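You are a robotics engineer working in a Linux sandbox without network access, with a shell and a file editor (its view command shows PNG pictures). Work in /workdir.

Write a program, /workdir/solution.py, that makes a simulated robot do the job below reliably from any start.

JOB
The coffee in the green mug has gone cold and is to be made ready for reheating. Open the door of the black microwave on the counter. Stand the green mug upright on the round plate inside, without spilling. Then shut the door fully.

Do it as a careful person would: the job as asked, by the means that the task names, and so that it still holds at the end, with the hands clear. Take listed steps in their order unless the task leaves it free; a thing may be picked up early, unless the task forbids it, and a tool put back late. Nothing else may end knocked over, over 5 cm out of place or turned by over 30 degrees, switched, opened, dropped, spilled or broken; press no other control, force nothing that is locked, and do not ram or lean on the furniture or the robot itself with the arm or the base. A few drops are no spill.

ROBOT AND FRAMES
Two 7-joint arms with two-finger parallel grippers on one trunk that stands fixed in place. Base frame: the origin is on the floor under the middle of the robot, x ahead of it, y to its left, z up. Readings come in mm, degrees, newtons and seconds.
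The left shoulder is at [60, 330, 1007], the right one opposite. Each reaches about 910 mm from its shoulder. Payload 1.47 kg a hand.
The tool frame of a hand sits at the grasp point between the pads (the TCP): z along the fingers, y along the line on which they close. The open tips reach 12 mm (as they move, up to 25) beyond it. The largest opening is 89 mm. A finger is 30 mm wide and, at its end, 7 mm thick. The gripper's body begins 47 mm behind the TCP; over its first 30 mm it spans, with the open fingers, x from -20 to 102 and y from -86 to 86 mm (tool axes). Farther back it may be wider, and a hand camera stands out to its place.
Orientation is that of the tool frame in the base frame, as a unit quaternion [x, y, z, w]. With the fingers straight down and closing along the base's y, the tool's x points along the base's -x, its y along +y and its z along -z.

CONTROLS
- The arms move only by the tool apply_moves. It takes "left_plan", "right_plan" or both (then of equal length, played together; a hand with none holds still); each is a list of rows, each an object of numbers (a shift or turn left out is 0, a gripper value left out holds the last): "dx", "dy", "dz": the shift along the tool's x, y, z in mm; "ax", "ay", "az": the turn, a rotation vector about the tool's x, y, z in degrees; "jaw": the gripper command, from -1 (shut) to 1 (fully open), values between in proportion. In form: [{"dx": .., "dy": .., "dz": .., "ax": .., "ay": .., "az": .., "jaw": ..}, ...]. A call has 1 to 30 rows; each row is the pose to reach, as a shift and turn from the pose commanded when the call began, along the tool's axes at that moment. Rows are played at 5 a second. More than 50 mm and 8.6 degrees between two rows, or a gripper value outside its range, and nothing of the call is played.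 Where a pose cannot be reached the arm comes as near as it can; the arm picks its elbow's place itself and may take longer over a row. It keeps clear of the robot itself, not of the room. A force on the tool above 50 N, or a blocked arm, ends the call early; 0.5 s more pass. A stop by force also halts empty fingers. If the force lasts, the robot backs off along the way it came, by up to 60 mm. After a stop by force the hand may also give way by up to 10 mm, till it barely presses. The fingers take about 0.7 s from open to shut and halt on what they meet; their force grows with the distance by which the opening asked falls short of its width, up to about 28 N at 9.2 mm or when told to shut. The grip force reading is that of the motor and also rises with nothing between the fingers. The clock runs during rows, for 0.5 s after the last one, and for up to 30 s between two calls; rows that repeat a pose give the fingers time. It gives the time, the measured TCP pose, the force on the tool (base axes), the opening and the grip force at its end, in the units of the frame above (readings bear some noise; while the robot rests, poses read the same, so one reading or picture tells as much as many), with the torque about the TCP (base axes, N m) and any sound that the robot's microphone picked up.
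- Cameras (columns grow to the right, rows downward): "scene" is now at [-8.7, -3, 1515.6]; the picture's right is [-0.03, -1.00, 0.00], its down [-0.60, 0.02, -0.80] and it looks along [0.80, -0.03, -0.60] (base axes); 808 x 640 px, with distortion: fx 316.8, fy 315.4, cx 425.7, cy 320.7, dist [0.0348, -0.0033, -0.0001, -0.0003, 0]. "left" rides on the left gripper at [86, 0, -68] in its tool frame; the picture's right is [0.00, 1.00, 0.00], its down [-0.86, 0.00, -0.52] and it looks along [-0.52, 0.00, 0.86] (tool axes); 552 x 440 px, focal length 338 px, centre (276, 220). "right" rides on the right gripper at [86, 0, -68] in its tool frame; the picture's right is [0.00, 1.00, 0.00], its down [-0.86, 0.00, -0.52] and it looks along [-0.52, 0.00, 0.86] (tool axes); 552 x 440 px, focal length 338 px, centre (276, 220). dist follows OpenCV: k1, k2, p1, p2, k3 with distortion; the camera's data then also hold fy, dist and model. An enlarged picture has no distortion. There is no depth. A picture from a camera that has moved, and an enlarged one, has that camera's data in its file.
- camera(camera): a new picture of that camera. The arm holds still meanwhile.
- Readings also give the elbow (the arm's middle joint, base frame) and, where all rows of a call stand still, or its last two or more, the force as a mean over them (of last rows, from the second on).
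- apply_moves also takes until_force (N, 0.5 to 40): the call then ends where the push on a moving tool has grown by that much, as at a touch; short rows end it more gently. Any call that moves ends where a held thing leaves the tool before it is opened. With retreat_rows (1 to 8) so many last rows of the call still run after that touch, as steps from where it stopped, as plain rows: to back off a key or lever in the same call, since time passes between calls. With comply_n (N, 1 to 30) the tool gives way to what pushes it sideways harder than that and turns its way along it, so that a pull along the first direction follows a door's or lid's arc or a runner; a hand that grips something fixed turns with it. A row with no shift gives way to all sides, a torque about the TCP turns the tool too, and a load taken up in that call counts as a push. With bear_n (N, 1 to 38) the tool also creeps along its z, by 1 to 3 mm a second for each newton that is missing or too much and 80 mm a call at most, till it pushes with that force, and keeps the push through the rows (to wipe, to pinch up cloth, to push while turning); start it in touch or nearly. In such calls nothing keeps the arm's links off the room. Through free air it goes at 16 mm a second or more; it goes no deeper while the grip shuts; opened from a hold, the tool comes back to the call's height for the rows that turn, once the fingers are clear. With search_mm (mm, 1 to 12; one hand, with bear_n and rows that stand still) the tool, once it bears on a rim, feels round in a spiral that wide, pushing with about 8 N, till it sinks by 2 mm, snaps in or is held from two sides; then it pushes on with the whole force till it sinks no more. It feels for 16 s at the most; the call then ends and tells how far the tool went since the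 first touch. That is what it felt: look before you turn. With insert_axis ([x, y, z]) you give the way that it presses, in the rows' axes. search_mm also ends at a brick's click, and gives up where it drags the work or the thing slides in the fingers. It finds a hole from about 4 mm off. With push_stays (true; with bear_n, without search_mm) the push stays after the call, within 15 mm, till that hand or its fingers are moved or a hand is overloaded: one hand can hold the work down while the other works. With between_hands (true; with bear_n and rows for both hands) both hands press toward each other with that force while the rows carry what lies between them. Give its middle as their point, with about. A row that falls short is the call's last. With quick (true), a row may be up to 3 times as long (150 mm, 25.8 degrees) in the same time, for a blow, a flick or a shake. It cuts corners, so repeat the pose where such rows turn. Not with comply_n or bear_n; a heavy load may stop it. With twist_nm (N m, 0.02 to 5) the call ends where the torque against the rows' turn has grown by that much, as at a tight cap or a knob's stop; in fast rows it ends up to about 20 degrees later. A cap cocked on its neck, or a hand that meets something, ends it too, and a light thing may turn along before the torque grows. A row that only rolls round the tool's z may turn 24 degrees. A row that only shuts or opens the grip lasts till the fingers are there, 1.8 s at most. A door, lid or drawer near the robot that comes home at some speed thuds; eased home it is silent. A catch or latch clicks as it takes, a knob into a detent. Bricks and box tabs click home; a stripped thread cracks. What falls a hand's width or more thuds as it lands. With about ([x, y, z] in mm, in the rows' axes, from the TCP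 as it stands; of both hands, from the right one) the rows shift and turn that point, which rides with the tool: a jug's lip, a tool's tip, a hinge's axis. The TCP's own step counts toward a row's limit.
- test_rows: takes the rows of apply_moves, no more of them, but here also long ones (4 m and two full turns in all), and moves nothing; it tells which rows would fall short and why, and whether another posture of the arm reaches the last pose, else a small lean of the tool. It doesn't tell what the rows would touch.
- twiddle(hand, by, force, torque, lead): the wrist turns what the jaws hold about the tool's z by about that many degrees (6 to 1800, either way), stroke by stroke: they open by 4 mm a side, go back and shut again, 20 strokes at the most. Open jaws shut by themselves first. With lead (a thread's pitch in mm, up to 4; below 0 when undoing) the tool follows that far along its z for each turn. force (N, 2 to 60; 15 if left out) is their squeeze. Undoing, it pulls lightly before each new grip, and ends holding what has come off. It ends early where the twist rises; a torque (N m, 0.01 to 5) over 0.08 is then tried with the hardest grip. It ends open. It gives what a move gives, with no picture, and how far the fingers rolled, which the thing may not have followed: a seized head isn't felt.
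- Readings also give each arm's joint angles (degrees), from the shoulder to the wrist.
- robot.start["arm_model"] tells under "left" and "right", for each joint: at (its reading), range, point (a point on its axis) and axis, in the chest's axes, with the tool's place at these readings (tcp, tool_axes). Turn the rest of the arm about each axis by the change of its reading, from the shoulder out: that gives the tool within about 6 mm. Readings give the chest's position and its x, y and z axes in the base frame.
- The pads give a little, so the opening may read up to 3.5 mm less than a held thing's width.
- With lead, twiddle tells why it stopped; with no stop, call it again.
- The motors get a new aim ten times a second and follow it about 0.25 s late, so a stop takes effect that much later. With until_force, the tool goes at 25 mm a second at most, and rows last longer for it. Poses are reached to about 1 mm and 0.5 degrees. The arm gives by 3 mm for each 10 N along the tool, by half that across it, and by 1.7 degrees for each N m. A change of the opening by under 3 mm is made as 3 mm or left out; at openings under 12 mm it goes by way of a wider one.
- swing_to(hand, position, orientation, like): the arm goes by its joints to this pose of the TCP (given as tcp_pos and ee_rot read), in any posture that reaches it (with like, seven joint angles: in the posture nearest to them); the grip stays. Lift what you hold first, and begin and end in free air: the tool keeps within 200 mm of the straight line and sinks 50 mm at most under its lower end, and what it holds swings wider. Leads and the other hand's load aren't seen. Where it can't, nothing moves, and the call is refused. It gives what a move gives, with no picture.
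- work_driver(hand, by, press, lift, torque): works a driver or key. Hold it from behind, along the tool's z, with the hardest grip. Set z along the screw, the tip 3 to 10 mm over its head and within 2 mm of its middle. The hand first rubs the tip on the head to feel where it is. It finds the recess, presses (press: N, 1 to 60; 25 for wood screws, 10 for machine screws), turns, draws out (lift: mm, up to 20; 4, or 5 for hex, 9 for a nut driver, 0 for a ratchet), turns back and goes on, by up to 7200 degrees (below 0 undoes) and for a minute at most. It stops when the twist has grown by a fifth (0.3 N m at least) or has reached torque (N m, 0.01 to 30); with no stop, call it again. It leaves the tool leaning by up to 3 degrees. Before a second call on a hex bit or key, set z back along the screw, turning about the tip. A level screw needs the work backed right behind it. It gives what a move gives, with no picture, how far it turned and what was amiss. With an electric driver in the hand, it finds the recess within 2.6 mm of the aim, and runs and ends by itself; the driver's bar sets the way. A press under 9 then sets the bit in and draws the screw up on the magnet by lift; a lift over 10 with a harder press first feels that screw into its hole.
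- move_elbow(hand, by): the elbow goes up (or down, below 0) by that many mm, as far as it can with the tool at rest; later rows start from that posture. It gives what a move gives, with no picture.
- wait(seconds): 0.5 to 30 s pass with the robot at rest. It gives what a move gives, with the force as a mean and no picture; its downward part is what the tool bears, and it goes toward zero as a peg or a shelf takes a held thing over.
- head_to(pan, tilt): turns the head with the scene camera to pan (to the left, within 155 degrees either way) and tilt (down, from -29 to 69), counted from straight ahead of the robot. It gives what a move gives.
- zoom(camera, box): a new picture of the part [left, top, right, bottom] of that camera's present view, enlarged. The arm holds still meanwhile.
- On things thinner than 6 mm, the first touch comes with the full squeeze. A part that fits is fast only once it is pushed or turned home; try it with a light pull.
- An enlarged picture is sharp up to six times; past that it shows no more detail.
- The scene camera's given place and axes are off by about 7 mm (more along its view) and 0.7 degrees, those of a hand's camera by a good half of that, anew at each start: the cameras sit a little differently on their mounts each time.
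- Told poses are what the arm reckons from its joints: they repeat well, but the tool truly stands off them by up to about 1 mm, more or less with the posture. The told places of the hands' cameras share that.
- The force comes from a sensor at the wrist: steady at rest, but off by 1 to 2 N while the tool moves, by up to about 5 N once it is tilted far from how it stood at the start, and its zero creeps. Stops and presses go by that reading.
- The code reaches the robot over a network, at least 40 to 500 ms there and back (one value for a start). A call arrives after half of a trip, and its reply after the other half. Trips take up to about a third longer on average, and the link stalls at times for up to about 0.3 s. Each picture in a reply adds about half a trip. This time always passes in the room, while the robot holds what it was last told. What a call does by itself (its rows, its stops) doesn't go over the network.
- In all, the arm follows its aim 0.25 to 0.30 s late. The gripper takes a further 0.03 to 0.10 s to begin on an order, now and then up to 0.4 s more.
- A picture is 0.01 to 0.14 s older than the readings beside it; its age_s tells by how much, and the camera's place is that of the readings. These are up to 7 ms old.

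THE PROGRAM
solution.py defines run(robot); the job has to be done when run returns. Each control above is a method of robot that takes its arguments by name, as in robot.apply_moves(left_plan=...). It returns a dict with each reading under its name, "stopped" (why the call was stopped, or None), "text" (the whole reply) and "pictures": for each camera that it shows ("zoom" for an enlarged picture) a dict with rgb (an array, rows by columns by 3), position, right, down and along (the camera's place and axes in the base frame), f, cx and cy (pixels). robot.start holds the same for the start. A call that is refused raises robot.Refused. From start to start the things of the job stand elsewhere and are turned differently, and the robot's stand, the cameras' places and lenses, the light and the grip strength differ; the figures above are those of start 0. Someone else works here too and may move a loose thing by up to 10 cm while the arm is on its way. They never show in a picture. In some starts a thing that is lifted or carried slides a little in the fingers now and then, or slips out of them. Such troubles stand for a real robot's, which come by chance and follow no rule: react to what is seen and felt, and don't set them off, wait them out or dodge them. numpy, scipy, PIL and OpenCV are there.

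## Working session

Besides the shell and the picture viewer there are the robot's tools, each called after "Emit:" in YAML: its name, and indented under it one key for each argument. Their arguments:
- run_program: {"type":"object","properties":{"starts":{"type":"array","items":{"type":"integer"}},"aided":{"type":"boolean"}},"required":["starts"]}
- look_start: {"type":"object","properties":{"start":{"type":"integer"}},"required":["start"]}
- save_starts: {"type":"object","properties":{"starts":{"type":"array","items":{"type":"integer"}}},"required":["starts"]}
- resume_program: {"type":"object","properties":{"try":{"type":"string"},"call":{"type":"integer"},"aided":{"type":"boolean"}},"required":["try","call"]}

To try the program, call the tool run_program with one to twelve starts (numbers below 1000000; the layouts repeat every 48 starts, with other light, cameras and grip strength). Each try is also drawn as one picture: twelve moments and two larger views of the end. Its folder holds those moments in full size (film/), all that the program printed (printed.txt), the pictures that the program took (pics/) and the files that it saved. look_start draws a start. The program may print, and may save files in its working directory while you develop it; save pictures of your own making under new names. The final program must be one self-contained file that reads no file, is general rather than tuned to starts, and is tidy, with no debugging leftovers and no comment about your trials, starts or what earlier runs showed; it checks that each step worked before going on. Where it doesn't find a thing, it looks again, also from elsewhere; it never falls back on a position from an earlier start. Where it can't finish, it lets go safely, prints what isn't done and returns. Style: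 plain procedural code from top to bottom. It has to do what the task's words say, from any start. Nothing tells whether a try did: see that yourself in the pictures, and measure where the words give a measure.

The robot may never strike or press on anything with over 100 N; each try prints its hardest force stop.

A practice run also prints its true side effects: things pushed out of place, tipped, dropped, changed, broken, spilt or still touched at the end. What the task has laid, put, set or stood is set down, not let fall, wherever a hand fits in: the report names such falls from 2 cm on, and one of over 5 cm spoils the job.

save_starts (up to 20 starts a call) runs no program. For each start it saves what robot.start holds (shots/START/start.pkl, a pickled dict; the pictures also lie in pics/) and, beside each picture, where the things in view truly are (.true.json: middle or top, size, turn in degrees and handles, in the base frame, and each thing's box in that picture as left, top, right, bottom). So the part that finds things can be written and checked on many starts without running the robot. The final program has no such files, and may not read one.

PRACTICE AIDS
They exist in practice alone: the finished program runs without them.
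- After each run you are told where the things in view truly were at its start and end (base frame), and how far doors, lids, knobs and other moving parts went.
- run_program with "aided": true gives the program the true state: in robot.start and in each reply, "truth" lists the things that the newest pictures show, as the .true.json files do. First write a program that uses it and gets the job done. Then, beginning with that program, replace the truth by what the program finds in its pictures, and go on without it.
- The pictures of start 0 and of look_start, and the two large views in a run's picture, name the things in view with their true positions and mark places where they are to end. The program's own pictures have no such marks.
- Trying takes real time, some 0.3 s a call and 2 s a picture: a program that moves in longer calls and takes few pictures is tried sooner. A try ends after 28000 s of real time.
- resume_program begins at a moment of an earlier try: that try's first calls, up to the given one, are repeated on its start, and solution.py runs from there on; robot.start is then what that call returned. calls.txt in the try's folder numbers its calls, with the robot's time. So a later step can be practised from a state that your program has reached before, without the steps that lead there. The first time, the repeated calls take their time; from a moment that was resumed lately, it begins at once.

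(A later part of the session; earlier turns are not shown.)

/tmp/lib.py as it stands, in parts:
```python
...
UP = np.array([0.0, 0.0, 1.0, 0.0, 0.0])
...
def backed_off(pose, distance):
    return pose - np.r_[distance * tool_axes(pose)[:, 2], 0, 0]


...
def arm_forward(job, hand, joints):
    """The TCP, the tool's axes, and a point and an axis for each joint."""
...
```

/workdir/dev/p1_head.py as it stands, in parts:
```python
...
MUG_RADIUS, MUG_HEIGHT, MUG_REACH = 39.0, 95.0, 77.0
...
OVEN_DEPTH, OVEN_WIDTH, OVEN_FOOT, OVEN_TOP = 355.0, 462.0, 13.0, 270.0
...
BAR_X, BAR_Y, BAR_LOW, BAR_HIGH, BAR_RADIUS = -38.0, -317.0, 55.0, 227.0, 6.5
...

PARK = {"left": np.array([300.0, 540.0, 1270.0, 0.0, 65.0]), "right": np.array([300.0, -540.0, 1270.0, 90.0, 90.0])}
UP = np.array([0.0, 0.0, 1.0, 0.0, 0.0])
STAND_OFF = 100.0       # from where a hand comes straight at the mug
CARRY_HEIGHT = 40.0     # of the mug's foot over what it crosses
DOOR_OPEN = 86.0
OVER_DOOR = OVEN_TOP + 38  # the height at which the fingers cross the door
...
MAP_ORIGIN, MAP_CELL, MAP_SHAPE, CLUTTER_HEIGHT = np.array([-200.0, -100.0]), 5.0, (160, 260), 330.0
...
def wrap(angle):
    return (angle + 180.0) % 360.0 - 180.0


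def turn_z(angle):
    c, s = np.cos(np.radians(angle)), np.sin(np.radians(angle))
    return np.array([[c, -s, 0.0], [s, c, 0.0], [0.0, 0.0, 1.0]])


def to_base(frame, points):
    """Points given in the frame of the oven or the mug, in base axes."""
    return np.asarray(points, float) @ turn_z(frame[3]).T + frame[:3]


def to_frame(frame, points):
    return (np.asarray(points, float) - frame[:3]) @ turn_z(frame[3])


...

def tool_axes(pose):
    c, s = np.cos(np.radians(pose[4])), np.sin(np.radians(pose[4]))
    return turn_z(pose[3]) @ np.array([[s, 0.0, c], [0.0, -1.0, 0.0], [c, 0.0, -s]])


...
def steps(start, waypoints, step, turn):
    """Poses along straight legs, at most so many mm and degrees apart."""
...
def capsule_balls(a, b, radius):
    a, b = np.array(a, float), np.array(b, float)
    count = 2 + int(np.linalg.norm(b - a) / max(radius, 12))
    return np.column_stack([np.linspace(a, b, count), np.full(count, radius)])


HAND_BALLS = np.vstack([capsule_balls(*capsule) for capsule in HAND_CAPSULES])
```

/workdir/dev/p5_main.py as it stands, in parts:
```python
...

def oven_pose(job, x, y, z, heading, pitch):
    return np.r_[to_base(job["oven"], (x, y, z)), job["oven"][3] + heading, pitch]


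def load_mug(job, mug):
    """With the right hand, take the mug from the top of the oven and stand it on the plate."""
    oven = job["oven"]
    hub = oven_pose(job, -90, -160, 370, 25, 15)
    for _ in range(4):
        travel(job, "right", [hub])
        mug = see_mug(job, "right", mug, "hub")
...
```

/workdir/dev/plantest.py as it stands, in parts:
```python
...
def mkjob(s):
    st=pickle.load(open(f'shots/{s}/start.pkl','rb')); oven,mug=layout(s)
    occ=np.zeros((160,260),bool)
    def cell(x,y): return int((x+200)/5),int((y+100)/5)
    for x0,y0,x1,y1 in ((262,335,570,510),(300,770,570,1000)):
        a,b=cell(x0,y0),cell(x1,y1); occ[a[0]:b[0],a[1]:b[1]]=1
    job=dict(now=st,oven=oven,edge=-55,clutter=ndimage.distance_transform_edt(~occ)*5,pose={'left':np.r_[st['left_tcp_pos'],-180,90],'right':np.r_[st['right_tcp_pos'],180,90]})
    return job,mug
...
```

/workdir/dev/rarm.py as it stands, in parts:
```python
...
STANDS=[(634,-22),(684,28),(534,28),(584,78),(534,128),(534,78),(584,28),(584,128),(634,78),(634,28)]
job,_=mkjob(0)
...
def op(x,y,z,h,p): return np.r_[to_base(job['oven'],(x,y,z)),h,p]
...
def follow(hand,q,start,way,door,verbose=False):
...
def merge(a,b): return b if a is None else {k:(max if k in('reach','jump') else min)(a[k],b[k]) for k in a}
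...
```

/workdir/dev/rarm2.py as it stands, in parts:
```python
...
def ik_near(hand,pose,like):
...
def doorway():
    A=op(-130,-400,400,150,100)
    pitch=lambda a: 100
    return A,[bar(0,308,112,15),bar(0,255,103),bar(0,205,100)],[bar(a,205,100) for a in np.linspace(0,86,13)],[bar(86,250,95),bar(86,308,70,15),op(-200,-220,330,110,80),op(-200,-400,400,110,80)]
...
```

```bash
cd /workdir; cat > dev/rarm4.py <<'EOF'
import sys
exec(open('dev/rarm2.py').read().rsplit("if __name__",1)[0])
def selfmotion(hand,pose,q,n,d):
    out=[]; prev=None
    for k in range(n):
        q=ik_near(hand,pose,q)
        if q is None: break
        out.append(q)
        tcp,turn,points,axes=arm_forward(job,hand,q); J=np.vstack([np.cross(axes,tcp-points).T/1000,axes.T]); v=np.linalg.svd(J)[2][-1]
        if prev is None: v=v*np.sign(v[0])*np.sign(d)
        elif v@prev<0: v=-v
        prev=v; q=q+v*abs(d)
    return out
def run_all(q,p,legs):
    tot=None
    for w,d in legs:
        q,st=follow('right',q,p,w,d); p=w[-1]
        if q is None: return None,st
        tot=merge(tot,st)
    return q,tot
if __name__=='__main__':
  job['oven']=np.array([600,50,900,0.])
  if sys.argv[1]=='mug':
    B=np.array([480,-330,1330,10,3.])
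    for like in selfmotion('right',B,np.array([70,-62,-40,130,-105,35,58.]),9,10):
        tot=None; bad=[]
        for P in STANDS:
            job['oven']=np.array([*P,900,0.]); g=op(90,-75,321,10,3); f=backed_off(g,100)
            way=[f+40*UP,f,g,g+30*UP,op(-45,-190,351,8,3),op(-45,-190,121,8,3),op(170,-181,121,0,3),op(170,-181,103,0,3),op(-45,-190,103,8,3),op(-45,-190,357,8,3),B]
            q,st=follow('right',like,B,way,86)
            if q is None: bad.append((P,st))
            else: tot=merge(tot,st)
        print(like,'elbow',arm_forward(job,'right',like)[2][3],'bad',bad,tot and {k:round(v) for k,v in tot.items()},flush=True)
  else:
    A=np.array([330,-430,1280,150,100.])
    for like in selfmotion('right',A,np.array([60,-30,-40,77,-30,119,-130.]),9,12):
      for mode in (0,1):
        tot=None; bad=[]
        for P in STANDS:
            job['oven']=np.array([*P,900,0.]); _,w1,w2,w3=doorway(); w3=w3[:-1]
            legs=[(w1,0),(w2,None),(w3+[A],86)] if mode==0 else [(w3[::-1]+[w2[-1]],86),(w2[::-1],None),(w1[::-1]+[A],0)]
            q,st=run_all(like,A,legs)
            if q is None: bad.append((P,st))
            else: tot=merge(tot,st)
        print(mode,like,'elbow',arm_forward(job,'right',like)[2][3],'bad',bad,tot and {k:round(v) for k,v in tot.items()},flush=True)
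EOF
export OMP_NUM_THREADS=1; (timeout 550 python3 dev/rarm4.py mug > /tmp/mug.txt 2>&1 &  timeout 550 python3 dev/rarm4.py door > /tmp/door.txt 2>&1; wait); cut -c1-330 /tmp/mug.txt; echo; cut -c1-330 /tmp/door.txt
```

```text
[ 65. -73. -38. 136. -94.  35.  52.] elbow [ -24. -587. 1132.] bad [((534, 28), array([ 543., -160., 1003.,    6.,    3.])), ((584, 28), array([ 539., -162., 1078.,    8.,    3.])), ((584, 128), array([ 539.,  -62., 1003.,    8.,    3.]))] {'q2': 0, 'lim': 3, 'gap': 50, 'hand': 3, 'reach': 572, 'jump': 61, 'trunk': 164, 'head': 
[ 71. -77. -37. 137. -97.  42.  51.] elbow [  -1. -602. 1112.] bad [((584, 78), array([ 517., -194., 1284.,    9.,    3.])), ((534, 78), array([ 623., -106., 1021.,    3.,    3.])), ((584, 128), array([ 510., -196., 1294.,    9.,    3.])), ((634, 78), array([ 589., -112., 1031.,    8.,    3.]))] {'q2': 1, 'lim': 4, 'gap': 50, 'h
[  76.  -82.  -36.  137. -100.   48.   50.] elbow [  23. -613. 1092.] bad [((534, 128), array([ 484., -196., 1294.,    9.,    3.])), ((534, 78), array([ 623., -106., 1021.,    3.,    3.])), ((584, 128), array([ 510., -196., 1294.,    9.,    3.]))] {'q2': 13, 'lim': 4, 'gap': 50, 'hand': 3, 'reach': 567, 'jump': 20, 'trunk': 164,
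[  82.  -86.  -35.  137. -102.   54.   49.] elbow [  50. -620. 1072.] bad [((534, 128), array([ 484., -196., 1294.,    9.,    3.]))] {'q2': 13, 'lim': 3, 'gap': 49, 'hand': 3, 'reach': 564, 'jump': 16, 'trunk': 164, 'head': 206, 'near': 215}
[  88.  -90.  -34.  138. -105.   61.   48.] elbow [  78. -624. 1052.] bad [] {'q2': 23, 'lim': 3, 'gap': 42, 'hand': 3, 'reach': 562, 'jump': 18, 'trunk': 149, 'head': 196, 'near': 212}
[  94.  -94.  -32.  138. -107.   67.   46.] elbow [ 106. -623. 1033.] bad [] {'q2': 42, 'lim': 2, 'gap': 34, 'hand': 3, 'reach': 560, 'jump': 22, 'trunk': 110, 'head': 195, 'near': 209}
[ 100.  -97.  -29.  138. -110.   73.   44.] elbow [ 134. -618. 1016.] bad [((634, -22), array([ 750., -205., 1003.,    2.,    3.]))] {'q2': 54, 'lim': 3, 'gap': 25, 'hand': 3, 'reach': 558, 'jump': 14, 'trunk': 120, 'head': 195, 'near': 207}
[ 106. -101.  -27.  139. -113.   79.   42.] elbow [ 162. -609. 1000.] bad [((634, -22), array([ 616., -211., 1021.,    7.,    3.]))] {'q2': 62, 'lim': 2, 'gap': 20, 'hand': 3, 'reach': 557, 'jump': 16, 'trunk': 94, 'head': 195, 'near': 206}
[ 112. -103.  -24.  139. -116.   84.   40.] elbow [ 189. -597.  985.] bad [((634, -22), array([ 589., -212., 1021.,    8.,    3.])), ((684, 28), array([ 639., -162., 1021.,    8.,    3.]))] {'q2': 70, 'lim': 2, 'gap': 17, 'hand': 3, 'reach': 534, 'jump': 15, 'trunk': 78, 'head': 195, 'near': 205}

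0 [  58.  -43.  -29.   90.  -33.  120. -134.] elbow [  -8. -484. 1252.] bad [((634, 78), array([ 330., -430., 1280.,  150.,  100.]))] {'q2': 0, 'lim': 14, 'gap': 135, 'hand': 6, 'reach': 605, 'jump': 22, 'trunk': 279, 'head': 65, 'near': 392}
1 [  58.  -43.  -29.   90.  -33.  120. -134.] elbow [  -8. -484. 1252.] bad [((684, 28), array([ 607., -282., 1105.,  173.,  100.])), ((634, 78), array([ 596., -239., 1105.,  180.,  100.])), ((634, 28), array([ 596., -289., 1105.,  180.,  100.]))] {'q2': 0, 'lim': 8, 'gap': 134, 'hand': 6, 'reach': 606, 'jump': 13, 'trunk': 287,
0 [  67.  -46.  -29.   89.  -37.  124. -129.] elbow [  11. -505. 1243.] bad [] {'q2': 0, 'lim': 21, 'gap': 135, 'hand': 6, 'reach': 605, 'jump': 10, 'trunk': 272, 'head': 56, 'near': 394}
1 [  67.  -46.  -29.   89.  -37.  124. -129.] elbow [  11. -505. 1243.] bad [] {'q2': 0, 'lim': 11, 'gap': 135, 'hand': 6, 'reach': 606, 'jump': 40, 'trunk': 273, 'head': 66, 'near': 392}
0 [  75.  -50.  -29.   88.  -42.  128. -124.] elbow [  34. -523. 1232.] bad [((684, 28), array([ 330., -430., 1280.,  150.,  100.]))] {'q2': 0, 'lim': 26, 'gap': 135, 'hand': 6, 'reach': 606, 'jump': 7, 'trunk': 254, 'head': 47, 'near': 397}
1 [  75.  -50.  -29.   88.  -42.  128. -124.] elbow [  34. -523. 1232.] bad [((684, 28), array([ 581., -312., 1220.,  175.,  110.]))] {'q2': 0, 'lim': 23, 'gap': 135, 'hand': 6, 'reach': 606, 'jump': 10, 'trunk': 269, 'head': 58, 'near': 394}
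0 [  83.  -53.  -28.   87.  -46.  133. -119.] elbow [  59. -536. 1222.] bad [] {'q2': 0, 'lim': 28, 'gap': 135, 'hand': 6, 'reach': 606, 'jump': 15, 'trunk': 237, 'head': 31, 'near': 401}
1 [  83.  -53.  -28.   87.  -46.  133. -119.] elbow [  59. -536. 1222.] bad [] {'q2': 0, 'lim': 27, 'gap': 135, 'hand': 6, 'reach': 606, 'jump': 10, 'trunk': 251, 'head': 48, 'near': 397}
0 [  91.  -56.  -26.   86.  -50.  138. -114.] elbow [  87. -545. 1211.] bad [((684, 28), array([ 365.,   44., 1105.,   94.,  100.])), ((634, 78), array([ 316.,   54., 1105.,  101.,  100.]))] {'q2': 0, 'lim': 30, 'gap': 135, 'hand': 6, 'reach': 607, 'jump': 16, 'trunk': 218, 'head': 9, 'near': 404}
1 [  91.  -56.  -26.   86.  -50.  138. -114.] elbow [  87. -545. 1211.] bad [((684, 28), array([ 631., -289., 1208.,  180.,  112.]))] {'q2': 0, 'lim': 30, 'gap': 135, 'hand': 6, 'reach': 607, 'jump': 11, 'trunk': 234, 'head': 31, 'near': 400}
0 [  99.  -59.  -23.   85.  -54.  143. -109.] elbow [ 115. -548. 1201.] bad [((584, 78), array([ 265.,   74., 1105.,   98.,  100.])), ((584, 128), array([ 268.,   84., 1105.,  105.,  100.])), ((634, 78), array([ 315.,   74., 1105.,   98.,  100.]))] {'q2': 1, 'lim': 2, 'gap': 129, 'hand': 6, 'reach': 604, 'jump': 14, 'trunk': 202
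1 [  99.  -59.  -23.   85.  -54.  143. -109.] elbow [ 115. -548. 1201.] bad [((684, 28), array([ 631., -289., 1208.,  180.,  112.])), ((634, 78), array([ 315.,  100., 1173.,   94.,   85.]))] {'q2': 0, 'lim': 29, 'gap': 135, 'hand': 6, 'reach': 608, 'jump': 20, 'trunk': 218, 'head': 10, 'near': 404}
0 [ 107.  -61.  -20.   84.  -57.  149. -104.] elbow [ 144. -547. 1193.] bad [((584, 78), array([ 265.,   94., 1105.,   94.,  100.])), ((534, 128), array([ 216.,  104., 1105.,  101.,  100.])), ((584, 128), array([ 268.,   84., 1105.,  105.,  100.])), ((634, 78), array([ 315.,   74., 1105.,   98.,  100.]))] {'q2': 4, 'lim': 2, 'ga
1 [ 107.  -61.  -20.   84.  -57.  149. -104.] elbow [ 144. -547. 1193.] bad [((684, 28), array([ 581., -312., 1220.,  175.,  110.])), ((584, 128), array([ 264.,  153., 1185.,   94.,   80.])), ((634, 78), array([ 315.,   97., 1162.,   94.,   90.]))] {'q2': 1, 'lim': 11, 'gap': 129, 'hand': 6, 'reach': 594, 'jump': 19, 'trunk': 20
0 [114. -63. -17.  83. -61. 155. -99.] elbow [ 172. -540. 1185.] bad [((584, 78), array([ 265.,   94., 1105.,   94.,  100.])), ((534, 128), array([ 216.,  104., 1105.,  101.,  100.])), ((534, 78), array([ 215.,   94., 1105.,   94.,  100.])), ((584, 128), array([ 268.,   84., 1105.,  105.,  100.])), ((634, 78), array([ 315.,   74
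1 [114. -63. -17.  83. -61. 155. -99.] elbow [ 172. -540. 1185.] bad [((584, 78), array([ 265.,   94., 1150.,   94.,   95.])), ((534, 128), array([ 214.,  153., 1185.,   94.,   80.])), ((584, 128), array([ 264.,  153., 1185.,   94.,   80.])), ((634, 78), array([ 315.,   97., 1162.,   94.,   90.]))] {'q2': 3, 'lim': 3, 'gap': 118
0 [122. -64. -13.  81. -64. 161. -94.] elbow [ 198. -529. 1180.] bad [((684, 28), array([ 365.,   44., 1105.,   94.,  100.])), ((584, 78), array([ 265.,   94., 1105.,   94.,  100.])), ((534, 128), array([ 216.,  104., 1105.,  101.,  100.])), ((534, 78), array([ 215.,   94., 1105.,   94.,  100.])), ((584, 128), array([ 268.,   84
1 [122. -64. -13.  81. -64. 161. -94.] elbow [ 198. -529. 1180.] bad [((584, 78), array([ 265.,   94., 1150.,   94.,   95.])), ((534, 128), array([ 214.,  153., 1185.,   94.,   80.])), ((534, 78), array([ 215.,   94., 1128.,   94.,   98.])), ((584, 128), array([ 264.,  153., 1185.,   94.,   80.])), ((634, 78), array([ 315.,   97
```

```bash
cd /workdir; cat > /tmp/v.py <<'EOF'
import sys
exec(open('dev/rarm4.py').read().rsplit("if __name__",1)[0])
for P in ((634,-22),(534,128)):
  job['oven']=np.array([*P,900,0.]); g=op(90,-75,321,10,3); f=backed_off(g,100); H=f+40*UP
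  q=ik_near('right',H,np.array([109,-57,-49,132,-124,60,85.])); p=H
  for w in [f,g,op(-45,-190,351,8,3),op(-45,-190,260,8,3),op(-45,-190,190,8,3),op(-45,-190,121,8,3),op(60,-190,121,4,3),op(170,-181,103,0,3)]:
    q,st=follow('right',q,p,[w],86); p=w; print(P,w,q,arm_forward(job,'right',q)[2][3],arm_forward(job,'right',q)[2][5],round(st['lim']))
EOF
python3 /tmp/v.py
```

```text
(634, -22) [ 626. -114. 1226.   10.    3.] [ 115.  -57.  -65.  123. -136.   56.   88.] [ 202. -521. 1186.] [ 396. -232. 1237.] 39
(634, -22) [ 724.  -97. 1221.   10.    3.] [ 133.  -57.  -80.  102. -140.   49.   85.] [ 262. -472. 1173.] [ 494. -214. 1227.] 35
(634, -22) [ 589. -212. 1251.    8.    3.] [  95.  -63.  -55.  131. -128.   49.   81.] [ 123. -571. 1169.] [ 355. -321. 1252.] 36
(634, -22) [ 589. -212. 1160.    8.    3.] [  94.  -66.  -63.  140. -143.   51.   91.] [ 124. -584. 1147.] [ 355. -322. 1175.] 32
(634, -22) [ 589. -212. 1090.    8.    3.] [  95.  -68.  -72.  146. -156.   54.   99.] [ 131. -591. 1131.] [ 355. -321. 1114.] 19
(634, -22) [ 589. -212. 1021.    8.    3.] [  97.  -68.  -83.  149. -169.   57.  106.] [ 144. -591. 1122.] [ 356. -319. 1055.] 6
(634, -22) [ 694. -212. 1021.    4.    3.] [ 114.  -68.  -91.  128. -169.   56.  105.] [ 219. -556. 1117.] [ 454. -302. 1054.] 6
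(634, -22) [ 804. -203. 1003.    0.    3.] [ 134.  -71. -100.  102. -170.   52.  105.] [ 291. -497. 1093.] [ 559. -277. 1035.] 5
(534, 128) [ 526.   36. 1226.   10.    3.] [ 129.  -35.  -63.  122. -123.   69.  102.] [ 190. -416. 1260.] [ 296.  -81. 1255.] 46
(534, 128) [ 624.   53. 1221.   10.    3.] [ 148.  -34.  -88.  105. -128.   59.  101.] [ 227. -371. 1250.] [ 395.  -63. 1248.] 27
(534, 128) [ 489.  -62. 1251.    8.    3.] [ 106.  -47.  -42.  135. -118.   69.   95.] [ 144. -502. 1235.] [ 256. -171. 1270.] 37
(534, 128) [ 489.  -62. 1160.    8.    3.] [ 105.  -46.  -48.  145. -127.   70.  107.] [ 144. -499. 1237.] [ 256. -169. 1196.] 36
(534, 128) [ 489.  -62. 1090.    8.    3.] [ 107.  -41.  -55.  151. -134.   72.  119.] [ 149. -480. 1248.] [ 256. -163. 1140.] 30
(534, 128) [ 489.  -62. 1021.    8.    3.] [ 113.  -32.  -66.  153. -139.   75.  132.] [ 158. -435. 1268.] [ 255. -152. 1085.] 28
(534, 128) [ 594.  -62. 1021.    4.    3.] [ 137.  -23.  -96.  135. -142.   65.  137.] [ 182. -374. 1275.] [ 355. -131. 1089.] 32
(534, 128) [ 704.  -53. 1003.    0.    3.] [ 157.  -41. -117.  114. -149.   67.  127.] [ 272. -369. 1212.] [ 460. -114. 1061.] 18
```

```bash
cd /workdir; mkdir -p dev/old; cp dev/p?_*.py dev/old/; cat > dev/p4_plan.py <<'EOF'
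# ---------------------------------------------------------------- planning

def arm_forward(job, hand, joints):
    """The TCP, the tool's axes, and a point and an axis for each joint."""
    model = job["now"]["arm_model"][hand]
    turn, shift = np.array(job["now"]["chest axes"]).T, np.array(job["now"]["chest position"])
    axes, points = np.array(model["axis"]), np.array(model["point"])
    spins = Rotation.from_rotvec(axes * (joints - model["at"])[:, None], degrees=True).as_matrix()
    for k in range(7):
        point = turn @ points[k] + shift
        axes[k], turn = turn @ axes[k], turn @ spins[k]
        points[k], shift = point, point - turn @ points[k]
    return turn @ model["tcp"] + shift, turn @ np.array(model["tool_axes"]).T, points, axes


def arm_follow(job, hand, joints, pose):
    """The joints and the links' balls after a short step to a pose, by the least joint motion; None if out of reach."""
    goal, before = tool_axes(pose), joints
    low, high = np.array(job["now"]["arm_model"][hand]["range"]).T
    for _ in range(8):
        tcp, turn, points, axes = arm_forward(job, hand, joints)
        error = np.r_[(pose[:3] - tcp) / 1000, Rotation.from_matrix(goal @ turn.T).as_rotvec()]
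        if np.abs(error).max() < 0.002:
            break
        jacobian = np.vstack([np.cross(axes, tcp - points).T / 1000, axes.T])
        eased = jacobian * np.clip(np.minimum(joints - low, high - joints) / 25, 0.05, 1) ** 2
        joints = joints + np.degrees(eased.T @ np.linalg.solve(jacobian @ eased.T + 1e-5 * np.eye(6), error))
    else:
        return None
    shoulder, elbow, wrist, knuckle = points[0], points[3], points[5], tcp - 247 * turn[:, 2]
    if min((joints - low).min(), (high - joints).min()) < 4 or np.abs(joints - before).max() > 30 \
            or np.linalg.norm(wrist - shoulder) > 635:
        return None
    bend = wrist + axes[4] * ((elbow - wrist) @ axes[4]) * 0.6
    links = [(shoulder, elbow, 70), (elbow, bend, 65), (bend, wrist, 55), (wrist, knuckle, 50),
             (wrist - 30 * axes[5], wrist + 30 * axes[5], 50)]
    return joints, np.vstack([capsule_balls(*link) for link in links])


def within_reach(job, hand, pose):
    """A quick test of the wrist's distance from the shoulder."""
    shoulder = np.array(job["now"]["chest position"]) + job["now"]["arm_model"][hand]["point"][0]
    x, y, z = (pose[:3] - shoulder) @ tool_axes(pose)
    return np.hypot(np.hypot(x, y) - 76, z - 247) < 630


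def box_distance(points, low, high):
    beyond = np.maximum(np.array(low) - points, points - np.array(high))
    return np.linalg.norm(np.maximum(beyond, 0), axis=1) + np.minimum(beyond.max(axis=1), 0)


def clutter_distance(job, points):
    """The distance to the other things that stand on the counter."""
    local = to_frame(job["oven"], points)
    cells = (local[:, :2] - MAP_ORIGIN) / MAP_CELL
    level = ndimage.map_coordinates(job["clutter"], cells.T, order=1, mode="nearest")
    return np.hypot(level, np.maximum(local[:, 2] - CLUTTER_HEIGHT, 0))


def clearance(job, balls, mug=None):
    """The least gap between the balls and the robot's trunk, the counter, the shut oven, the clutter and the mug."""
    local = to_frame(job["oven"], balls[:, :3])
    gaps = [box_distance(balls[:, :3], *TRUNK),
            box_distance(local, (job["edge"], -3000, -900), (3000, 3000, 0)),
            box_distance(local, (0, -OVEN_WIDTH, 0), (OVEN_DEPTH, 1, OVEN_TOP)),
            box_distance(local, (BAR_X - BAR_RADIUS, -OVEN_WIDTH, 0), (0, BAR_Y + BAR_RADIUS, BAR_HIGH)),
            clutter_distance(job, balls[:, :3])]
    if mug is not None:
        gaps.append(box_distance(to_frame(mug, balls[:, :3]), (-MUG_RADIUS, -MUG_RADIUS, 0), (MUG_REACH, MUG_RADIUS, MUG_HEIGHT)))
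    return (np.min(gaps, axis=0) - balls[:, 3]).min()


def placed(balls, pose):
    """Balls given in tool axes, with the hand at that pose."""
    return np.column_stack([balls[:, :3] @ tool_axes(pose).T + pose[:3], balls[:, 3]])


def rehearse(job, hand, joints, start, waypoints, gap, mug=None, balls=HAND_BALLS):
    """The joints at the end of a path; None if the arm would fall short or come too near to anything."""
    poses = steps(start, waypoints, 35, 8)
    if joints is None or not all(within_reach(job, hand, pose) and clearance(job, placed(balls, pose), mug) >= gap for pose in poses):
        return None
    for pose in poses:
        arm = arm_follow(job, hand, joints, pose)
        if arm is None or clearance(job, arm[1], mug) < 15:
            return None
        joints = arm[0]
    return joints


def route(job, hand, joints, start, goal, mug):
    """Waypoints through free air, with the joints at their end; (None, None) if there are none."""
    low, high = (goal, start) if goal[2] < start[2] else (start, goal)
    beside = np.r_[low[0] - 100, low[1] + 100, high[2], (low[3:] + high[3:]) / 2]
    for via in ([low + 130 * UP], [low + 50 * UP], [low + 50 * UP, beside], [backed_off(low, 60)]):
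        way = (via[::-1] if low is goal else via) + [goal]
        end = rehearse(job, hand, joints, start, way, 8, mug)
        if end is not None:
            return way, end
    return None, None


def grip_pose(mug, heading, pitch, height):
    """The pose that has the mug's wall between the pads, with the palm just clear of it."""
    short = np.interp(pitch, [8, 15, 25, 45, 60], [2, 5, 6, 4, 0])
    return np.r_[mug[:3] + turn_z(heading) @ [-short, 0, height], heading, pitch]


def grip_fits(mug, grip, spare=0):
    """Whether the handle lies where the grip needs it: round a finger of a level hand, else clear of the hand."""
    off = abs(wrap(mug[3] - grip[3]))
    if grip[4] <= HOOK_PITCH:
        return abs(off - HOOK_ANGLE) <= 5 + spare
    return off <= 47 + spare or (grip[4] >= 55 and off >= 135 - spare)


def hook_grips(mug):
    """The level grips with one finger through the handle."""
    headings = [wrap(mug[3] - side * (HOOK_ANGLE + more)) for more in (0, 4, -4) for side in (1, -1)]
    return [grip_pose(mug, heading, HOOK_PITCH, HOOK_HEIGHT) for heading in headings if abs(heading) <= 125]


def wall_grips(job, mug):
    """The grips by the wall alone that have room, the best first."""
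    options = []
    for pitch in (18, 25, 35, 45, 55, 70, 85):
        for heading in wrap(mug[3] + np.array([0, 180])[:, None] + [-45, -35, -24, -12, 0, 12, 24, 35, 45]).flat:
            grip = grip_pose(mug, heading, pitch, np.interp(pitch, [18, 25, 45, 60, 85], [58, 65, 69, 68, 63]))
            if abs(heading) <= 125 and grip_fits(mug, grip):
                gap = min(clearance(job, placed(HAND_BALLS, backed_off(grip, back))) for back in (0, 50, STAND_OFF))
                askew = abs(np.sin(np.radians(mug[3] - heading)))
                if gap >= 3:
                    options.append((30 * askew + 0.1 * abs(heading + 15) - 2 * min(gap, 25) + 0.1 * abs(pitch - 45), grip))
    return [grip for _, grip in sorted(options, key=lambda option: option[0])]


def top_ways(job, mug, grip):
    """Ways for the hand that carry the mug onto the oven, ending where the right hand can take it."""
    oven, ways = job["oven"], []
    local = to_frame(oven, grip[:3])
    height = grip[2] - mug[2]
    for x, y, heading in TOP_PLACES:
        end = oven_pose(job, x, y, OVEN_TOP + height, heading, grip[4])
        lifted = [grip + CARRY_HEIGHT * UP]
        if mug[2] < oven[2] + OVEN_TOP / 2:
            corner = oven_pose(job, min(local[0], 60), np.clip(local[1], 120, 200), 0, 0, 0)
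            lifted += [np.r_[corner[:2], lifted[0][2], grip[3] / 2, grip[4]], np.r_[corner[:2], end[2] + CARRY_HEIGHT, grip[3] / 2, grip[4]]]
        ways.append(lifted + [end + CARRY_HEIGHT * UP, end])
    return ways


def counter_ways(job, mug, grip, turns):
    """Ways for the hand that skim the mug to a free spot near the counter's front, its handle ending at one of these headings."""
    spots = [to_base(job["oven"], (job["edge"] + 95, y, 0)) for y in range(200, 500, 20)]
    spots = [spot for spot in spots if clutter_distance(job, spot[None])[0] > 130]
    spots.sort(key=lambda spot: abs(spot[1] - 330))
    ways = []
    for spot in spots[:1]:
        for handle in turns:
            end = grip_pose(spot, wrap(grip[3] + handle - mug[3]), grip[4], grip[2] - mug[2])
            end[2] = grip[2]
            out = np.r_[grip[:3] + (end[:3] - grip[:3]) / 3, grip[3:]]
            ways.append([pose + SKIM_HEIGHT * UP for pose in (grip, out, end)] + [end])
    return [way for way in ways if abs(way[-1][3]) <= 130]


def fetch_plans(job, mug):
    """The left hand's plans from its parking place, the best first: the way there, the grip, the way with the mug and the way back.

    The mug is lifted only with a finger through its handle. Where that grip has no room, the mug is first turned on the counter.
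    """
    start, joints = job["pose"]["left"], np.array(job["now"]["left_joint angles"])
    choices = [(grip, top_ways(job, mug, grip)) for grip in hook_grips(mug)]
    grips = hook_grips(mug) + wall_grips(job, mug)
    for turns in ((80, -110), (50, -140, 110, -80), (20, 0, 170), (mug[3],)):
        choices += [(grip, counter_ways(job, mug, grip, turns)) for grip in grips]
    arrivals = {}
    for grip, ways in choices:
        front, key = backed_off(grip, STAND_OFF), tuple(grip)
        load = np.column_stack([(to_base(mug, MUG_BALLS[:, :3]) - grip[:3]) @ tool_axes(grip), MUG_BALLS[:, 3]])
        for way in ways:
            if not all(within_reach(job, "left", pose) for pose in way):
                continue
            if key not in arrivals:
                coming, there = route(job, "left", joints, start, front, mug)
                arrivals[key] = coming, rehearse(job, "left", there, front, [grip], 3)
            coming, there = arrivals[key]
            there = rehearse(job, "left", there, grip, way, 3, balls=np.vstack([HAND_BALLS, load]))
            there = rehearse(job, "left", there, way[-1], [backed_off(way[-1], STAND_OFF)], 3)
            leaving = route(job, "left", there, backed_off(way[-1], STAND_OFF), start, carried(mug, grip, way[-1]))[0]
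            if leaving:
                yield coming, grip, way, leaving


EOF
python3 - <<'EOF'
s=open('/workdir/dev/p1_head.py').read()
s=s.replace('''PARK = {''','''# Balls that cover the mug in its own frame, and a box round the robot's trunk and head.
MUG_BALLS = np.array([[0.0, 0.0, 48.0, MUG_RADIUS], [60.0, 0.0, 55.0, 17.0]])
TRUNK = (-100, -70, 0), (0, 70, 1560)

# The level grip with a finger through the handle: the handle's angle from the fingers, their pitch, their height over the foot.
HOOK_ANGLE, HOOK_PITCH, HOOK_HEIGHT = 97.0, 8.0, 50.0

# Where on the oven the mug may change hands: x, y and the hands' heading.
TOP_PLACES = (95, -90, 15), (90, -70, 10), (82, -55, 5), (82, -55, 0)

PARK = {''')
s=s.replace('''CARRY_HEIGHT = 40.0     # of the mug's foot over what it crosses
''','''CARRY_HEIGHT = 30.0     # of the mug's foot over what it crosses
SKIM_HEIGHT = 6.0       # the same while it is held by its wall alone
''')
s=s.replace('''def tool_axes(pose):''','''def oven_pose(job, x, y, z, heading, pitch):
    return np.r_[to_base(job["oven"], (x, y, z)), job["oven"][3] + heading, pitch]


def carried(mug, grip, pose):
    """The pose of the mug, taken with that grip, once the hand has gone to the other pose."""
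    return np.r_[to_base(pose, to_frame(grip, mug[:3])), mug[3] + pose[3] - grip[3]]


def tool_axes(pose):''')
open('/workdir/dev/p1_head.py','w').write(s)
EOF
cat > dev/plan2.py <<'EOF'
import sys
exec(open('dev/rarm2.py').read().rsplit("if __name__",1)[0])
def solve(s,like,park,mug=None,verbose=True):
    global job
    job,m=mkjob(s); mug=m if mug is None else mug
    job['pose']['left']=park; job['now']['left_joint angles']=ik_near('left',park,np.array(like,float))
    o=f'{s} P {job["oven"][:2]} rel {mug-job["oven"]} '; n=0
    for it in range(4):
        t=time.time(); pl=next(fetch_plans(job,mug),None); t=time.time()-t
        if pl is None: o+=f' NONE {t:.1f}s'; n=9; break
        coming,grip,way,leaving=pl; mug=carried(mug,grip,way[-1]); mug[3]=wrap(mug[3]); n+=1
        o+=f' | g {grip[3:]} gap {clearance(job,placed(HAND_BALLS,grip)):.0f} -> {(mug-job["oven"])} h {way[-1][3]:.0f} {t:.1f}s'
        if mug[2]>1000: break
    else: n=9
    if verbose: print(o,flush=True)
    return n
if __name__=='__main__':
    like=eval(sys.argv[1]); park=np.array(eval(sys.argv[2]),float)
    r=[solve(s,like,park) for s in range(48)]
    print(np.bincount(r))
EOF
export OMP_NUM_THREADS=1; timeout 550 python3 dev/plan2.py "[-2,-42,-26,103,-6,92,-26]" "[300,540,1270,0,65]"
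```

```text
0 P [634. -22.] rel [156. 321.   0.  -2.]  | g [-2. 55.] gap 51 -> [ 40. 360.   0.  80.] h 80 0.3s | g [-17.   8.] gap 33 -> [ 40. 360.   0.  80.] h -17 0.3s | g [-17.   8.] gap 33 -> [ 40. 360.   0.  80.] h -17 0.3s | g [-17.   8.] gap 33 -> [ 40. 360.   0.  80.] h -17 0.3s
1 P [684.  28.] rel [ 93. 356.   0. 105.]  | g [-40.  55.] gap 51 -> [ 40. 300.   0.  80.] h -65 0.6s | g [-17.   8.] gap 33 -> [ 40. 300.   0.  80.] h -17 0.3s | g [-17.   8.] gap 33 -> [ 40. 300.   0.  80.] h -17 0.3s | g [-17.   8.] gap 33 -> [ 40. 300.   0.  80.] h -17 0.3s
2 P [534.  28.] rel [121. 136.   0. -30.]  | g [-30.  55.] gap 51 -> [ 40. 300.   0.  80.] h 80 0.3s | g [-17.   8.] gap 33 -> [ 40. 300.   0.  80.] h -17 0.4s | g [-17.   8.] gap 33 -> [ 40. 300.   0.  80.] h -17 0.4s | g [-17.   8.] gap 33 -> [ 40. 300.   0.  80.] h -17 0.4s
3 P [584.  78.] rel [ 47. 228.   0.  12.]  | g [-89.   8.] gap 28 -> [ 40. 260.   0.  80.] h -21 0.5s | g [-17.   8.] gap 33 -> [ 40. 260.   0.  80.] h -17 0.6s | g [-17.   8.] gap 33 -> [ 40. 260.   0.  80.] h -17 0.6s | g [-17.   8.] gap 33 -> [ 40. 260.   0.  80.] h -17 0.6s
4 P [534. 128.] rel [121. 302.   0.   1.]  | g [ 1. 55.] gap 51 -> [  40.  200.    0. -110.] h -110 0.3s | g [-13.   8.] gap 33 -> [  40.  200.    0. -110.] h -13 1.0s | g [-13.   8.] gap 33 -> [  40.  200.    0. -110.] h -13 1.0s | g [-13.   8.] gap 33 -> [  40.  200.    0. -110.] h -13 1.0s
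5 P [684.  28.] rel [125.  78.   0. -41.]  | g [-53.  45.] gap 37 -> [ 40. 300.   0.  80.] h 68 0.3s | g [-17.   8.] gap 33 -> [ 40. 300.   0.  80.] h -17 0.3s | g [-17.   8.] gap 33 -> [ 40. 300.   0.  80.] h -17 0.3s | g [-17.   8.] gap 33 -> [ 40. 300.   0.  80.] h -17 0.3s
6 P [534.  78.] rel [ 47. 283.   0. 151.]  | g [-29.  55.] gap 51 -> [ 40. 260.   0.  80.] h -100 0.3s | g [-17.   8.] gap 33 -> [ 40. 260.   0.  80.] h -17 0.8s | g [-17.   8.] gap 33 -> [ 40. 260.   0.  80.] h -17 0.8s | g [-17.   8.] gap 33 -> [ 40. 260.   0.  80.] h -17 0.8s
7 P [534.  78.] rel [22. 85.  0. 55.]  | g [-42.   8.] gap 33 -> [ 40. 260.   0.  80.] h -17 0.3s | g [-17.   8.] gap 33 -> [ 40. 260.   0.  80.] h -17 0.8s | g [-17.   8.] gap 33 -> [ 40. 260.   0.  80.] h -17 0.8s | g [-17.   8.] gap 33 -> [ 40. 260.   0.  80.] h -17 0.8s
8 P [534. 128.] rel [   9.   96.    0. -127.]  | g [-34.   8.] gap 33 -> [  40.  200.    0. -110.] h -17 0.4s | g [-13.   8.] gap 33 -> [  40.  200.    0. -110.] h -13 1.0s | g [-13.   8.] gap 33 -> [  40.  200.    0. -110.] h -13 1.0s | g [-13.   8.] gap 33 -> [  40.  200.    0. -110.] h -13 1.0s
9 P [584.  28.] rel [  52.  204.    0. -136.]  | g [-43.   8.] gap 28 -> [  40.  300.    0. -110.] h -17 0.4s | g [-13.   8.] gap 33 -> [  40.  300.    0. -110.] h -13 0.4s | g [-13.   8.] gap 33 -> [  40.  300.    0. -110.] h -13 0.4s | g [-13.   8.] gap 33 -> [  40.  300.    0. -110.] h -13 0.4s
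10 P [584.  28.] rel [ 27. 380.   0. -91.]  | g [-91.  70.] gap 50 -> [ 40. 300.   0.  80.] h 80 0.7s | g [-17.   8.] gap 33 -> [ 40. 300.   0.  80.] h -17 0.4s | g [-17.   8.] gap 33 -> [ 40. 300.   0.  80.] h -17 0.4s | g [-17.   8.] gap 33 -> [ 40. 300.   0.  80.] h -17 0.4s
11 P [534.  78.] rel [ 60. 220.   0. 122.]  | g [-58.  55.] gap 51 -> [ 40. 260.   0.  80.] h -100 0.3s | g [-17.   8.] gap 33 -> [ 40. 260.   0.  80.] h -17 0.8s | g [-17.   8.] gap 33 -> [ 40. 260.   0.  80.] h -17 0.8s | g [-17.   8.] gap 33 -> [ 40. 260.   0.  80.] h -17 0.8s
12 P [584.  28.] rel [ 98. 162.   0. 108.]  | g [-72.  70.] gap 50 -> [ 40. 300.   0.  80.] h -100 0.4s | g [-17.   8.] gap 33 -> [ 40. 300.   0.  80.] h -17 0.4s | g [-17.   8.] gap 33 -> [ 40. 300.   0.  80.] h -17 0.4s | g [-17.   8.] gap 33 -> [ 40. 300.   0.  80.] h -17 0.4s
13 P [534.  78.] rel [ 148.  219.    0. -157.]  | g [23. 55.] gap 51 -> [ 40. 260.   0.  80.] h -100 0.8s | g [-17.   8.] gap 33 -> [ 40. 260.   0.  80.] h -17 0.8s | g [-17.   8.] gap 33 -> [ 40. 260.   0.  80.] h -17 0.8s | g [-17.   8.] gap 33 -> [ 40. 260.   0.  80.] h -17 0.8s
14 P [534.  28.] rel [107. 299.   0.  18.]  | g [18. 45.] gap 51 -> [ 40. 300.   0.  80.] h 80 0.6s | g [-17.   8.] gap 33 -> [ 40. 300.   0.  80.] h -17 0.4s | g [-17.   8.] gap 33 -> [ 40. 300.   0.  80.] h -17 0.4s | g [-17.   8.] gap 33 -> [ 40. 300.   0.  80.] h -17 0.4s
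15 P [534.  78.] rel [124. 144.   0. -83.]  | g [-83.  55.] gap 51 -> [ 40. 260.   0.  80.] h 80 0.5s | g [-17.   8.] gap 33 -> [ 40. 260.   0.  80.] h -17 0.8s | g [-17.   8.] gap 33 -> [ 40. 260.   0.  80.] h -17 0.8s | g [-17.   8.] gap 33 -> [ 40. 260.   0.  80.] h -17 0.8s
16 P [584. 128.] rel [   1.  524.    0. -110.]  | g [-17.   8.] gap 33 -> [  40.  200.    0. -110.] h -17 0.6s | g [-13.   8.] gap 33 -> [  40.  200.    0. -110.] h -13 0.9s | g [-13.   8.] gap 33 -> [  40.  200.    0. -110.] h -13 0.9s | g [-13.   8.] gap 33 -> [  40.  200.    0. -110.] h -13 0.9s
17 P [534.  78.] rel [129. 229.   0.  31.]  | g [-70.   8.] gap 28 -> [ 40. 260.   0.  80.] h -21 0.9s | g [-17.   8.] gap 33 -> [ 40. 260.   0.  80.] h -17 0.8s | g [-17.   8.] gap 33 -> [ 40. 260.   0.  80.] h -17 0.8s | g [-17.   8.] gap 33 -> [ 40. 260.   0.  80.] h -17 0.8s
18 P [534. 128.] rel [  16.  287.    0. -100.]  | g [-100.   55.] gap 51 -> [  40.  200.    0. -110.] h -110 0.4s | g [-13.   8.] gap 33 -> [  40.  200.    0. -110.] h -13 1.1s | g [-13.   8.] gap 33 -> [  40.  200.    0. -110.] h -13 1.1s | g [-13.   8.] gap 33 -> [  40.  200.    0. -110.] h -13 1.1s
19 P [584. 128.] rel [143. 106.   0. 101.]  | g [-67.  55.] gap 51 -> [ 40. 200.   0.  80.] h -88 0.2s | g [-17.   8.] gap 33 -> [ 40. 200.   0.  80.] h -17 0.9s | g [-17.   8.] gap 33 -> [ 40. 200.   0.  80.] h -17 0.9s | g [-17.   8.] gap 33 -> [ 40. 200.   0.  80.] h -17 0.9s
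20 P [534. 128.] rel [119.  98.   0. 155.]  | g [-25.  55.] gap 32 -> [ 40. 200.   0.  80.] h -100 0.2s | g [-17.   8.] gap 33 -> [ 40. 200.   0.  80.] h -17 1.1s | g [-17.   8.] gap 33 -> [ 40. 200.   0.  80.] h -17 1.0s | g [-17.   8.] gap 33 -> [ 40. 200.   0.  80.] h -17 1.1s
21 P [534.  78.] rel [113. 119.   0. 123.]  | g [-57.  55.] gap 51 -> [ 40. 260.   0.  80.] h -100 0.2s | g [-17.   8.] gap 33 -> [ 40. 260.   0.  80.] h -17 0.9s | g [-17.   8.] gap 33 -> [ 40. 260.   0.  80.] h -17 0.8s | g [-17.   8.] gap 33 -> [ 40. 260.   0.  80.] h -17 0.9s
22 P [534.  78.] rel [112. 208.   0.  86.]  | g [-15.   8.] gap 28 -> [ 40. 260.   0.  80.] h -21 0.7s | g [-17.   8.] gap 33 -> [ 40. 260.   0.  80.] h -17 0.9s | g [-17.   8.] gap 33 -> [ 40. 260.   0.  80.] h -17 0.9s | g [-17.   8.] gap 33 -> [ 40. 260.   0.  80.] h -17 0.8s
23 P [534. 128.] rel [ 18. 435.   0. -46.]  | g [-46.  55.] gap 51 -> [  40.  200.    0. -110.] h -110 0.4s | g [-13.   8.] gap 33 -> [  40.  200.    0. -110.] h -13 1.2s | g [-13.   8.] gap 33 -> [  40.  200.    0. -110.] h -13 1.2s | g [-13.   8.] gap 33 -> [  40.  200.    0. -110.] h -13 1.1s
24 P [534.  28.] rel [171. 219.   0.  75.]  | g [63. 55.] gap 51 -> [ 40. 300.   0.  80.] h 68 0.3s | g [-17.   8.] gap 33 -> [ 40. 300.   0.  80.] h -17 0.4s | g [-17.   8.] gap 33 -> [ 40. 300.   0.  80.] h -17 0.4s | g [-17.   8.] gap 33 -> [ 40. 300.   0.  80.] h -17 0.4s
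25 P [534.  78.] rel [-27. 122.   0.  -3.]  | g [-104.    8.] gap 28 -> [ 40. 260.   0.  80.] h -21 1.1s | g [-17.   8.] gap 33 -> [ 40. 260.   0.  80.] h -17 0.8s | g [-17.   8.] gap 33 -> [ 40. 260.   0.  80.] h -17 0.8s | g [-17.   8.] gap 33 -> [ 40. 260.   0.  80.] h -17 0.9s
26 P [534.  78.] rel [ -1. 144.   0. -88.]  | g [-88.  55.] gap 51 -> [ 40. 260.   0.  80.] h 80 0.4s | g [-17.   8.] gap 33 -> [ 40. 260.   0.  80.] h -17 0.9s | g [-17.   8.] gap 33 -> [ 40. 260.   0.  80.] h -17 0.8s | g [-17.   8.] gap 33 -> [ 40. 260.   0.  80.] h -17 0.8s
27 P [534.  78.] rel [101. 521.   0.  81.]  | g [-16.   8.] gap 28 -> [ 40. 260.   0.  80.] h -17 0.5s | g [-17.   8.] gap 33 -> [ 40. 260.   0.  80.] h -17 0.8s | g [-17.   8.] gap 33 -> [ 40. 260.   0.  80.] h -17 0.9s | g [-17.   8.] gap 33 -> [ 40. 260.   0.  80.] h -17 0.9s
28 P [534.  78.] rel [  50.   76.    0. -152.]  | g [-59.   8.] gap 28 -> [  40.  260.    0. -110.] h -17 0.5s | g [-13.   8.] gap 33 -> [  40.  260.    0. -110.] h -13 0.9s | g [-13.   8.] gap 33 -> [  40.  260.    0. -110.] h -13 0.9s | g [-13.   8.] gap 33 -> [  40.  260.    0. -110.] h -13 0.8s
29 P [534.  78.] rel [  55.  191.    0. -144.]  | g [-47.   8.] gap 28 -> [  40.  260.    0. -110.] h -13 0.8s | g [-13.   8.] gap 33 -> [  40.  260.    0. -110.] h -13 0.9s | g [-13.   8.] gap 33 -> [  40.  260.    0. -110.] h -13 0.9s | g [-13.   8.] gap 33 -> [  40.  260.    0. -110.] h -13 0.8s
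30 P [534.  78.] rel [169. 144.   0. 166.]  | g [-14.  55.] gap 51 -> [ 40. 260.   0.  80.] h -100 0.2s | g [-17.   8.] gap 33 -> [ 40. 260.   0.  80.] h -17 0.8s | g [-17.   8.] gap 33 -> [ 40. 260.   0.  80.] h -17 0.8s | g [-17.   8.] gap 33 -> [ 40. 260.   0.  80.] h -17 0.8s
31 P [534. 128.] rel [  58.  201.    0. -163.]  | g [-70.   8.] gap 28 -> [  40.  200.    0. -110.] h -17 1.1s | g [-13.   8.] gap 33 -> [  40.  200.    0. -110.] h -13 1.0s | g [-13.   8.] gap 33 -> [  40.  200.    0. -110.] h -13 1.1s | g [-13.   8.] gap 33 -> [  40.  200.    0. -110.] h -13 1.1s
32 P [584. 128.] rel [116. 129.   0. 120.]  | g [-60.  70.] gap 50 -> [ 40. 200.   0.  80.] h -100 0.2s | g [-17.   8.] gap 33 -> [ 40. 200.   0.  80.] h -17 0.9s | g [-17.   8.] gap 33 -> [ 40. 200.   0.  80.] h -17 0.9s | g [-17.   8.] gap 33 -> [ 40. 200.   0.  80.] h -17 0.9s
33 P [534.  78.] rel [157. 253.   0.  91.]  | g [-77.  55.] gap 30 -> [ 40. 260.   0.  80.] h -88 0.2s | g [-17.   8.] gap 33 -> [ 40. 260.   0.  80.] h -17 0.8s | g [-17.   8.] gap 33 -> [ 40. 260.   0.  80.] h -17 0.8s | g [-17.   8.] gap 33 -> [ 40. 260.   0.  80.] h -17 0.8s
34 P [534. 128.] rel [106. 283.   0.  21.]  | g [-80.   8.] gap 28 -> [ 40. 200.   0.  80.] h -21 1.2s | g [-17.   8.] gap 33 -> [ 40. 200.   0.  80.] h -17 1.1s | g [-17.   8.] gap 33 -> [ 40. 200.   0.  80.] h -17 1.1s | g [-17.   8.] gap 33 -> [ 40. 200.   0.  80.] h -17 1.0s
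35 P [534.  78.] rel [ 76. 135.   0. 159.]  | g [-21.  55.] gap 51 -> [ 40. 260.   0.  80.] h -100 0.6s | g [-17.   8.] gap 33 -> [ 40. 260.   0.  80.] h -17 0.8s | g [-17.   8.] gap 33 -> [ 40. 260.   0.  80.] h -17 0.8s | g [-17.   8.] gap 33 -> [ 40. 260.   0.  80.] h -17 0.9s
36 P [534.  78.] rel [169. 379.   0. 155.]  | g [58.  8.] gap 28 -> [ 97. -89. 270. 112.] h 15 0.2s
37 P [584.  78.] rel [ 19.  52.   0. 122.]  | g [-58.  55.] gap 8 -> [  40.  260.    0. -110.] h 70 0.3s | g [-13.   8.] gap 33 -> [  40.  260.    0. -110.] h -13 0.8s | g [-13.   8.] gap 33 -> [  40.  260.    0. -110.] h -13 0.8s | g [-13.   8.] gap 33 -> [  40.  260.    0. -110.] h -13 0.8s
38 P [534.  78.] rel [ 104.  218.    0. -158.]  | g [22. 55.] gap 51 -> [ 40. 260.   0.  80.] h -100 1.0s | g [-17.   8.] gap 33 -> [ 40. 260.   0.  80.] h -17 0.8s | g [-17.   8.] gap 33 -> [ 40. 260.   0.  80.] h -17 0.9s | g [-17.   8.] gap 33 -> [ 40. 260.   0.  80.] h -17 0.9s
39 P [534.  28.] rel [101. 256.   0. -91.]  | g [-91.  55.] gap 51 -> [  40.  300.    0. -110.] h -110 0.8s | g [-13.   8.] gap 33 -> [  40.  300.    0. -110.] h -13 0.5s | g [-13.   8.] gap 33 -> [  40.  300.    0. -110.] h -13 0.5s | g [-13.   8.] gap 33 -> [  40.  300.    0. -110.] h -13 0.5s
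40 P [534.  78.] rel [ 82. 190.   0. -73.]  | g [-73.  55.] gap 51 -> [ 40. 260.   0.  80.] h 80 0.4s | g [-17.   8.] gap 33 -> [ 40. 260.   0.  80.] h -17 0.8s | g [-17.   8.] gap 33 -> [ 40. 260.   0.  80.] h -17 0.8s | g [-17.   8.] gap 33 -> [ 40. 260.   0.  80.] h -17 0.8s
41 P [634.  78.] rel [  40.  154.    0. -114.]  | g [-17.   8.] gap 33 -> [  40.  260.    0. -110.] h -13 0.4s | g [-13.   8.] gap 33 -> [  40.  260.    0. -110.] h -13 0.4s | g [-13.   8.] gap 33 -> [  40.  260.    0. -110.] h -13 0.4s | g [-13.   8.] gap 33 -> [  40.  260.    0. -110.] h -13 0.4s
42 P [634.  78.] rel [46. 57.  0.  9.]  | g [-36.  55.] gap 5 -> [ 40. 260.   0.  80.] h 35 1.0s | g [-17.   8.] gap 33 -> [ 40. 260.   0.  80.] h -17 0.4s | g [-17.   8.] gap 33 -> [ 40. 260.   0.  80.] h -17 0.4s | g [-17.   8.] gap 33 -> [ 40. 260.   0.  80.] h -17 0.4s
43 P [584. 128.] rel [  25.   86.    0. -116.]  | g [-23.   8.] gap 32 -> [  40.  200.    0. -110.] h -17 0.7s | g [-13.   8.] gap 33 -> [  40.  200.    0. -110.] h -13 0.9s | g [-13.   8.] gap 33 -> [  40.  200.    0. -110.] h -13 0.8s | g [-13.   8.] gap 33 -> [  40.  200.    0. -110.] h -13 0.9s
44 P [534.  28.] rel [156. 275.   0. 139.]  | g [-41.  55.] gap 51 -> [ 40. 300.   0.  80.] h -100 0.3s | g [-17.   8.] gap 33 -> [ 40. 300.   0.  80.] h -17 0.4s | g [-17.   8.] gap 33 -> [ 40. 300.   0.  80.] h -17 0.4s | g [-17.   8.] gap 33 -> [ 40. 300.   0.  80.] h -17 0.4s
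45 P [534.  28.] rel [ 83. 287.   0.  38.]  | g [-63.   8.] gap 28 -> [ 40. 300.   0.  80.] h -21 0.5s | g [-17.   8.] gap 33 -> [ 40. 300.   0.  80.] h -17 0.4s | g [-17.   8.] gap 33 -> [ 40. 300.   0.  80.] h -17 0.4s | g [-17.   8.] gap 33 -> [ 40. 300.   0.  80.] h -17 0.4s
46 P [584. 128.] rel [155. 201.   0. 177.]  | g [-3. 70.] gap 50 -> [ 40. 200.   0.  80.] h -100 0.2s | g [-17.   8.] gap 33 -> [ 40. 200.   0.  80.] h -17 0.9s | g [-17.   8.] gap 33 -> [ 40. 200.   0.  80.] h -17 0.9s | g [-17.   8.] gap 33 -> [ 40. 200.   0.  80.] h -17 0.9s
47 P [584.  28.] rel [  56.  303.    0. -179.]  | g [ 1. 55.] gap 51 -> [  40.  300.    0. -110.] h 70 0.6s | g [-13.   8.] gap 33 -> [  40.  300.    0. -110.] h -13 0.4s | g [-13.   8.] gap 33 -> [  40.  300.    0. -110.] h -13 0.4s | g [-13.   8.] gap 33 -> [  40.  300.    0. -110.] h -13 0.4s
[ 0  1  0  0  0  0  0  0  0 47]
```

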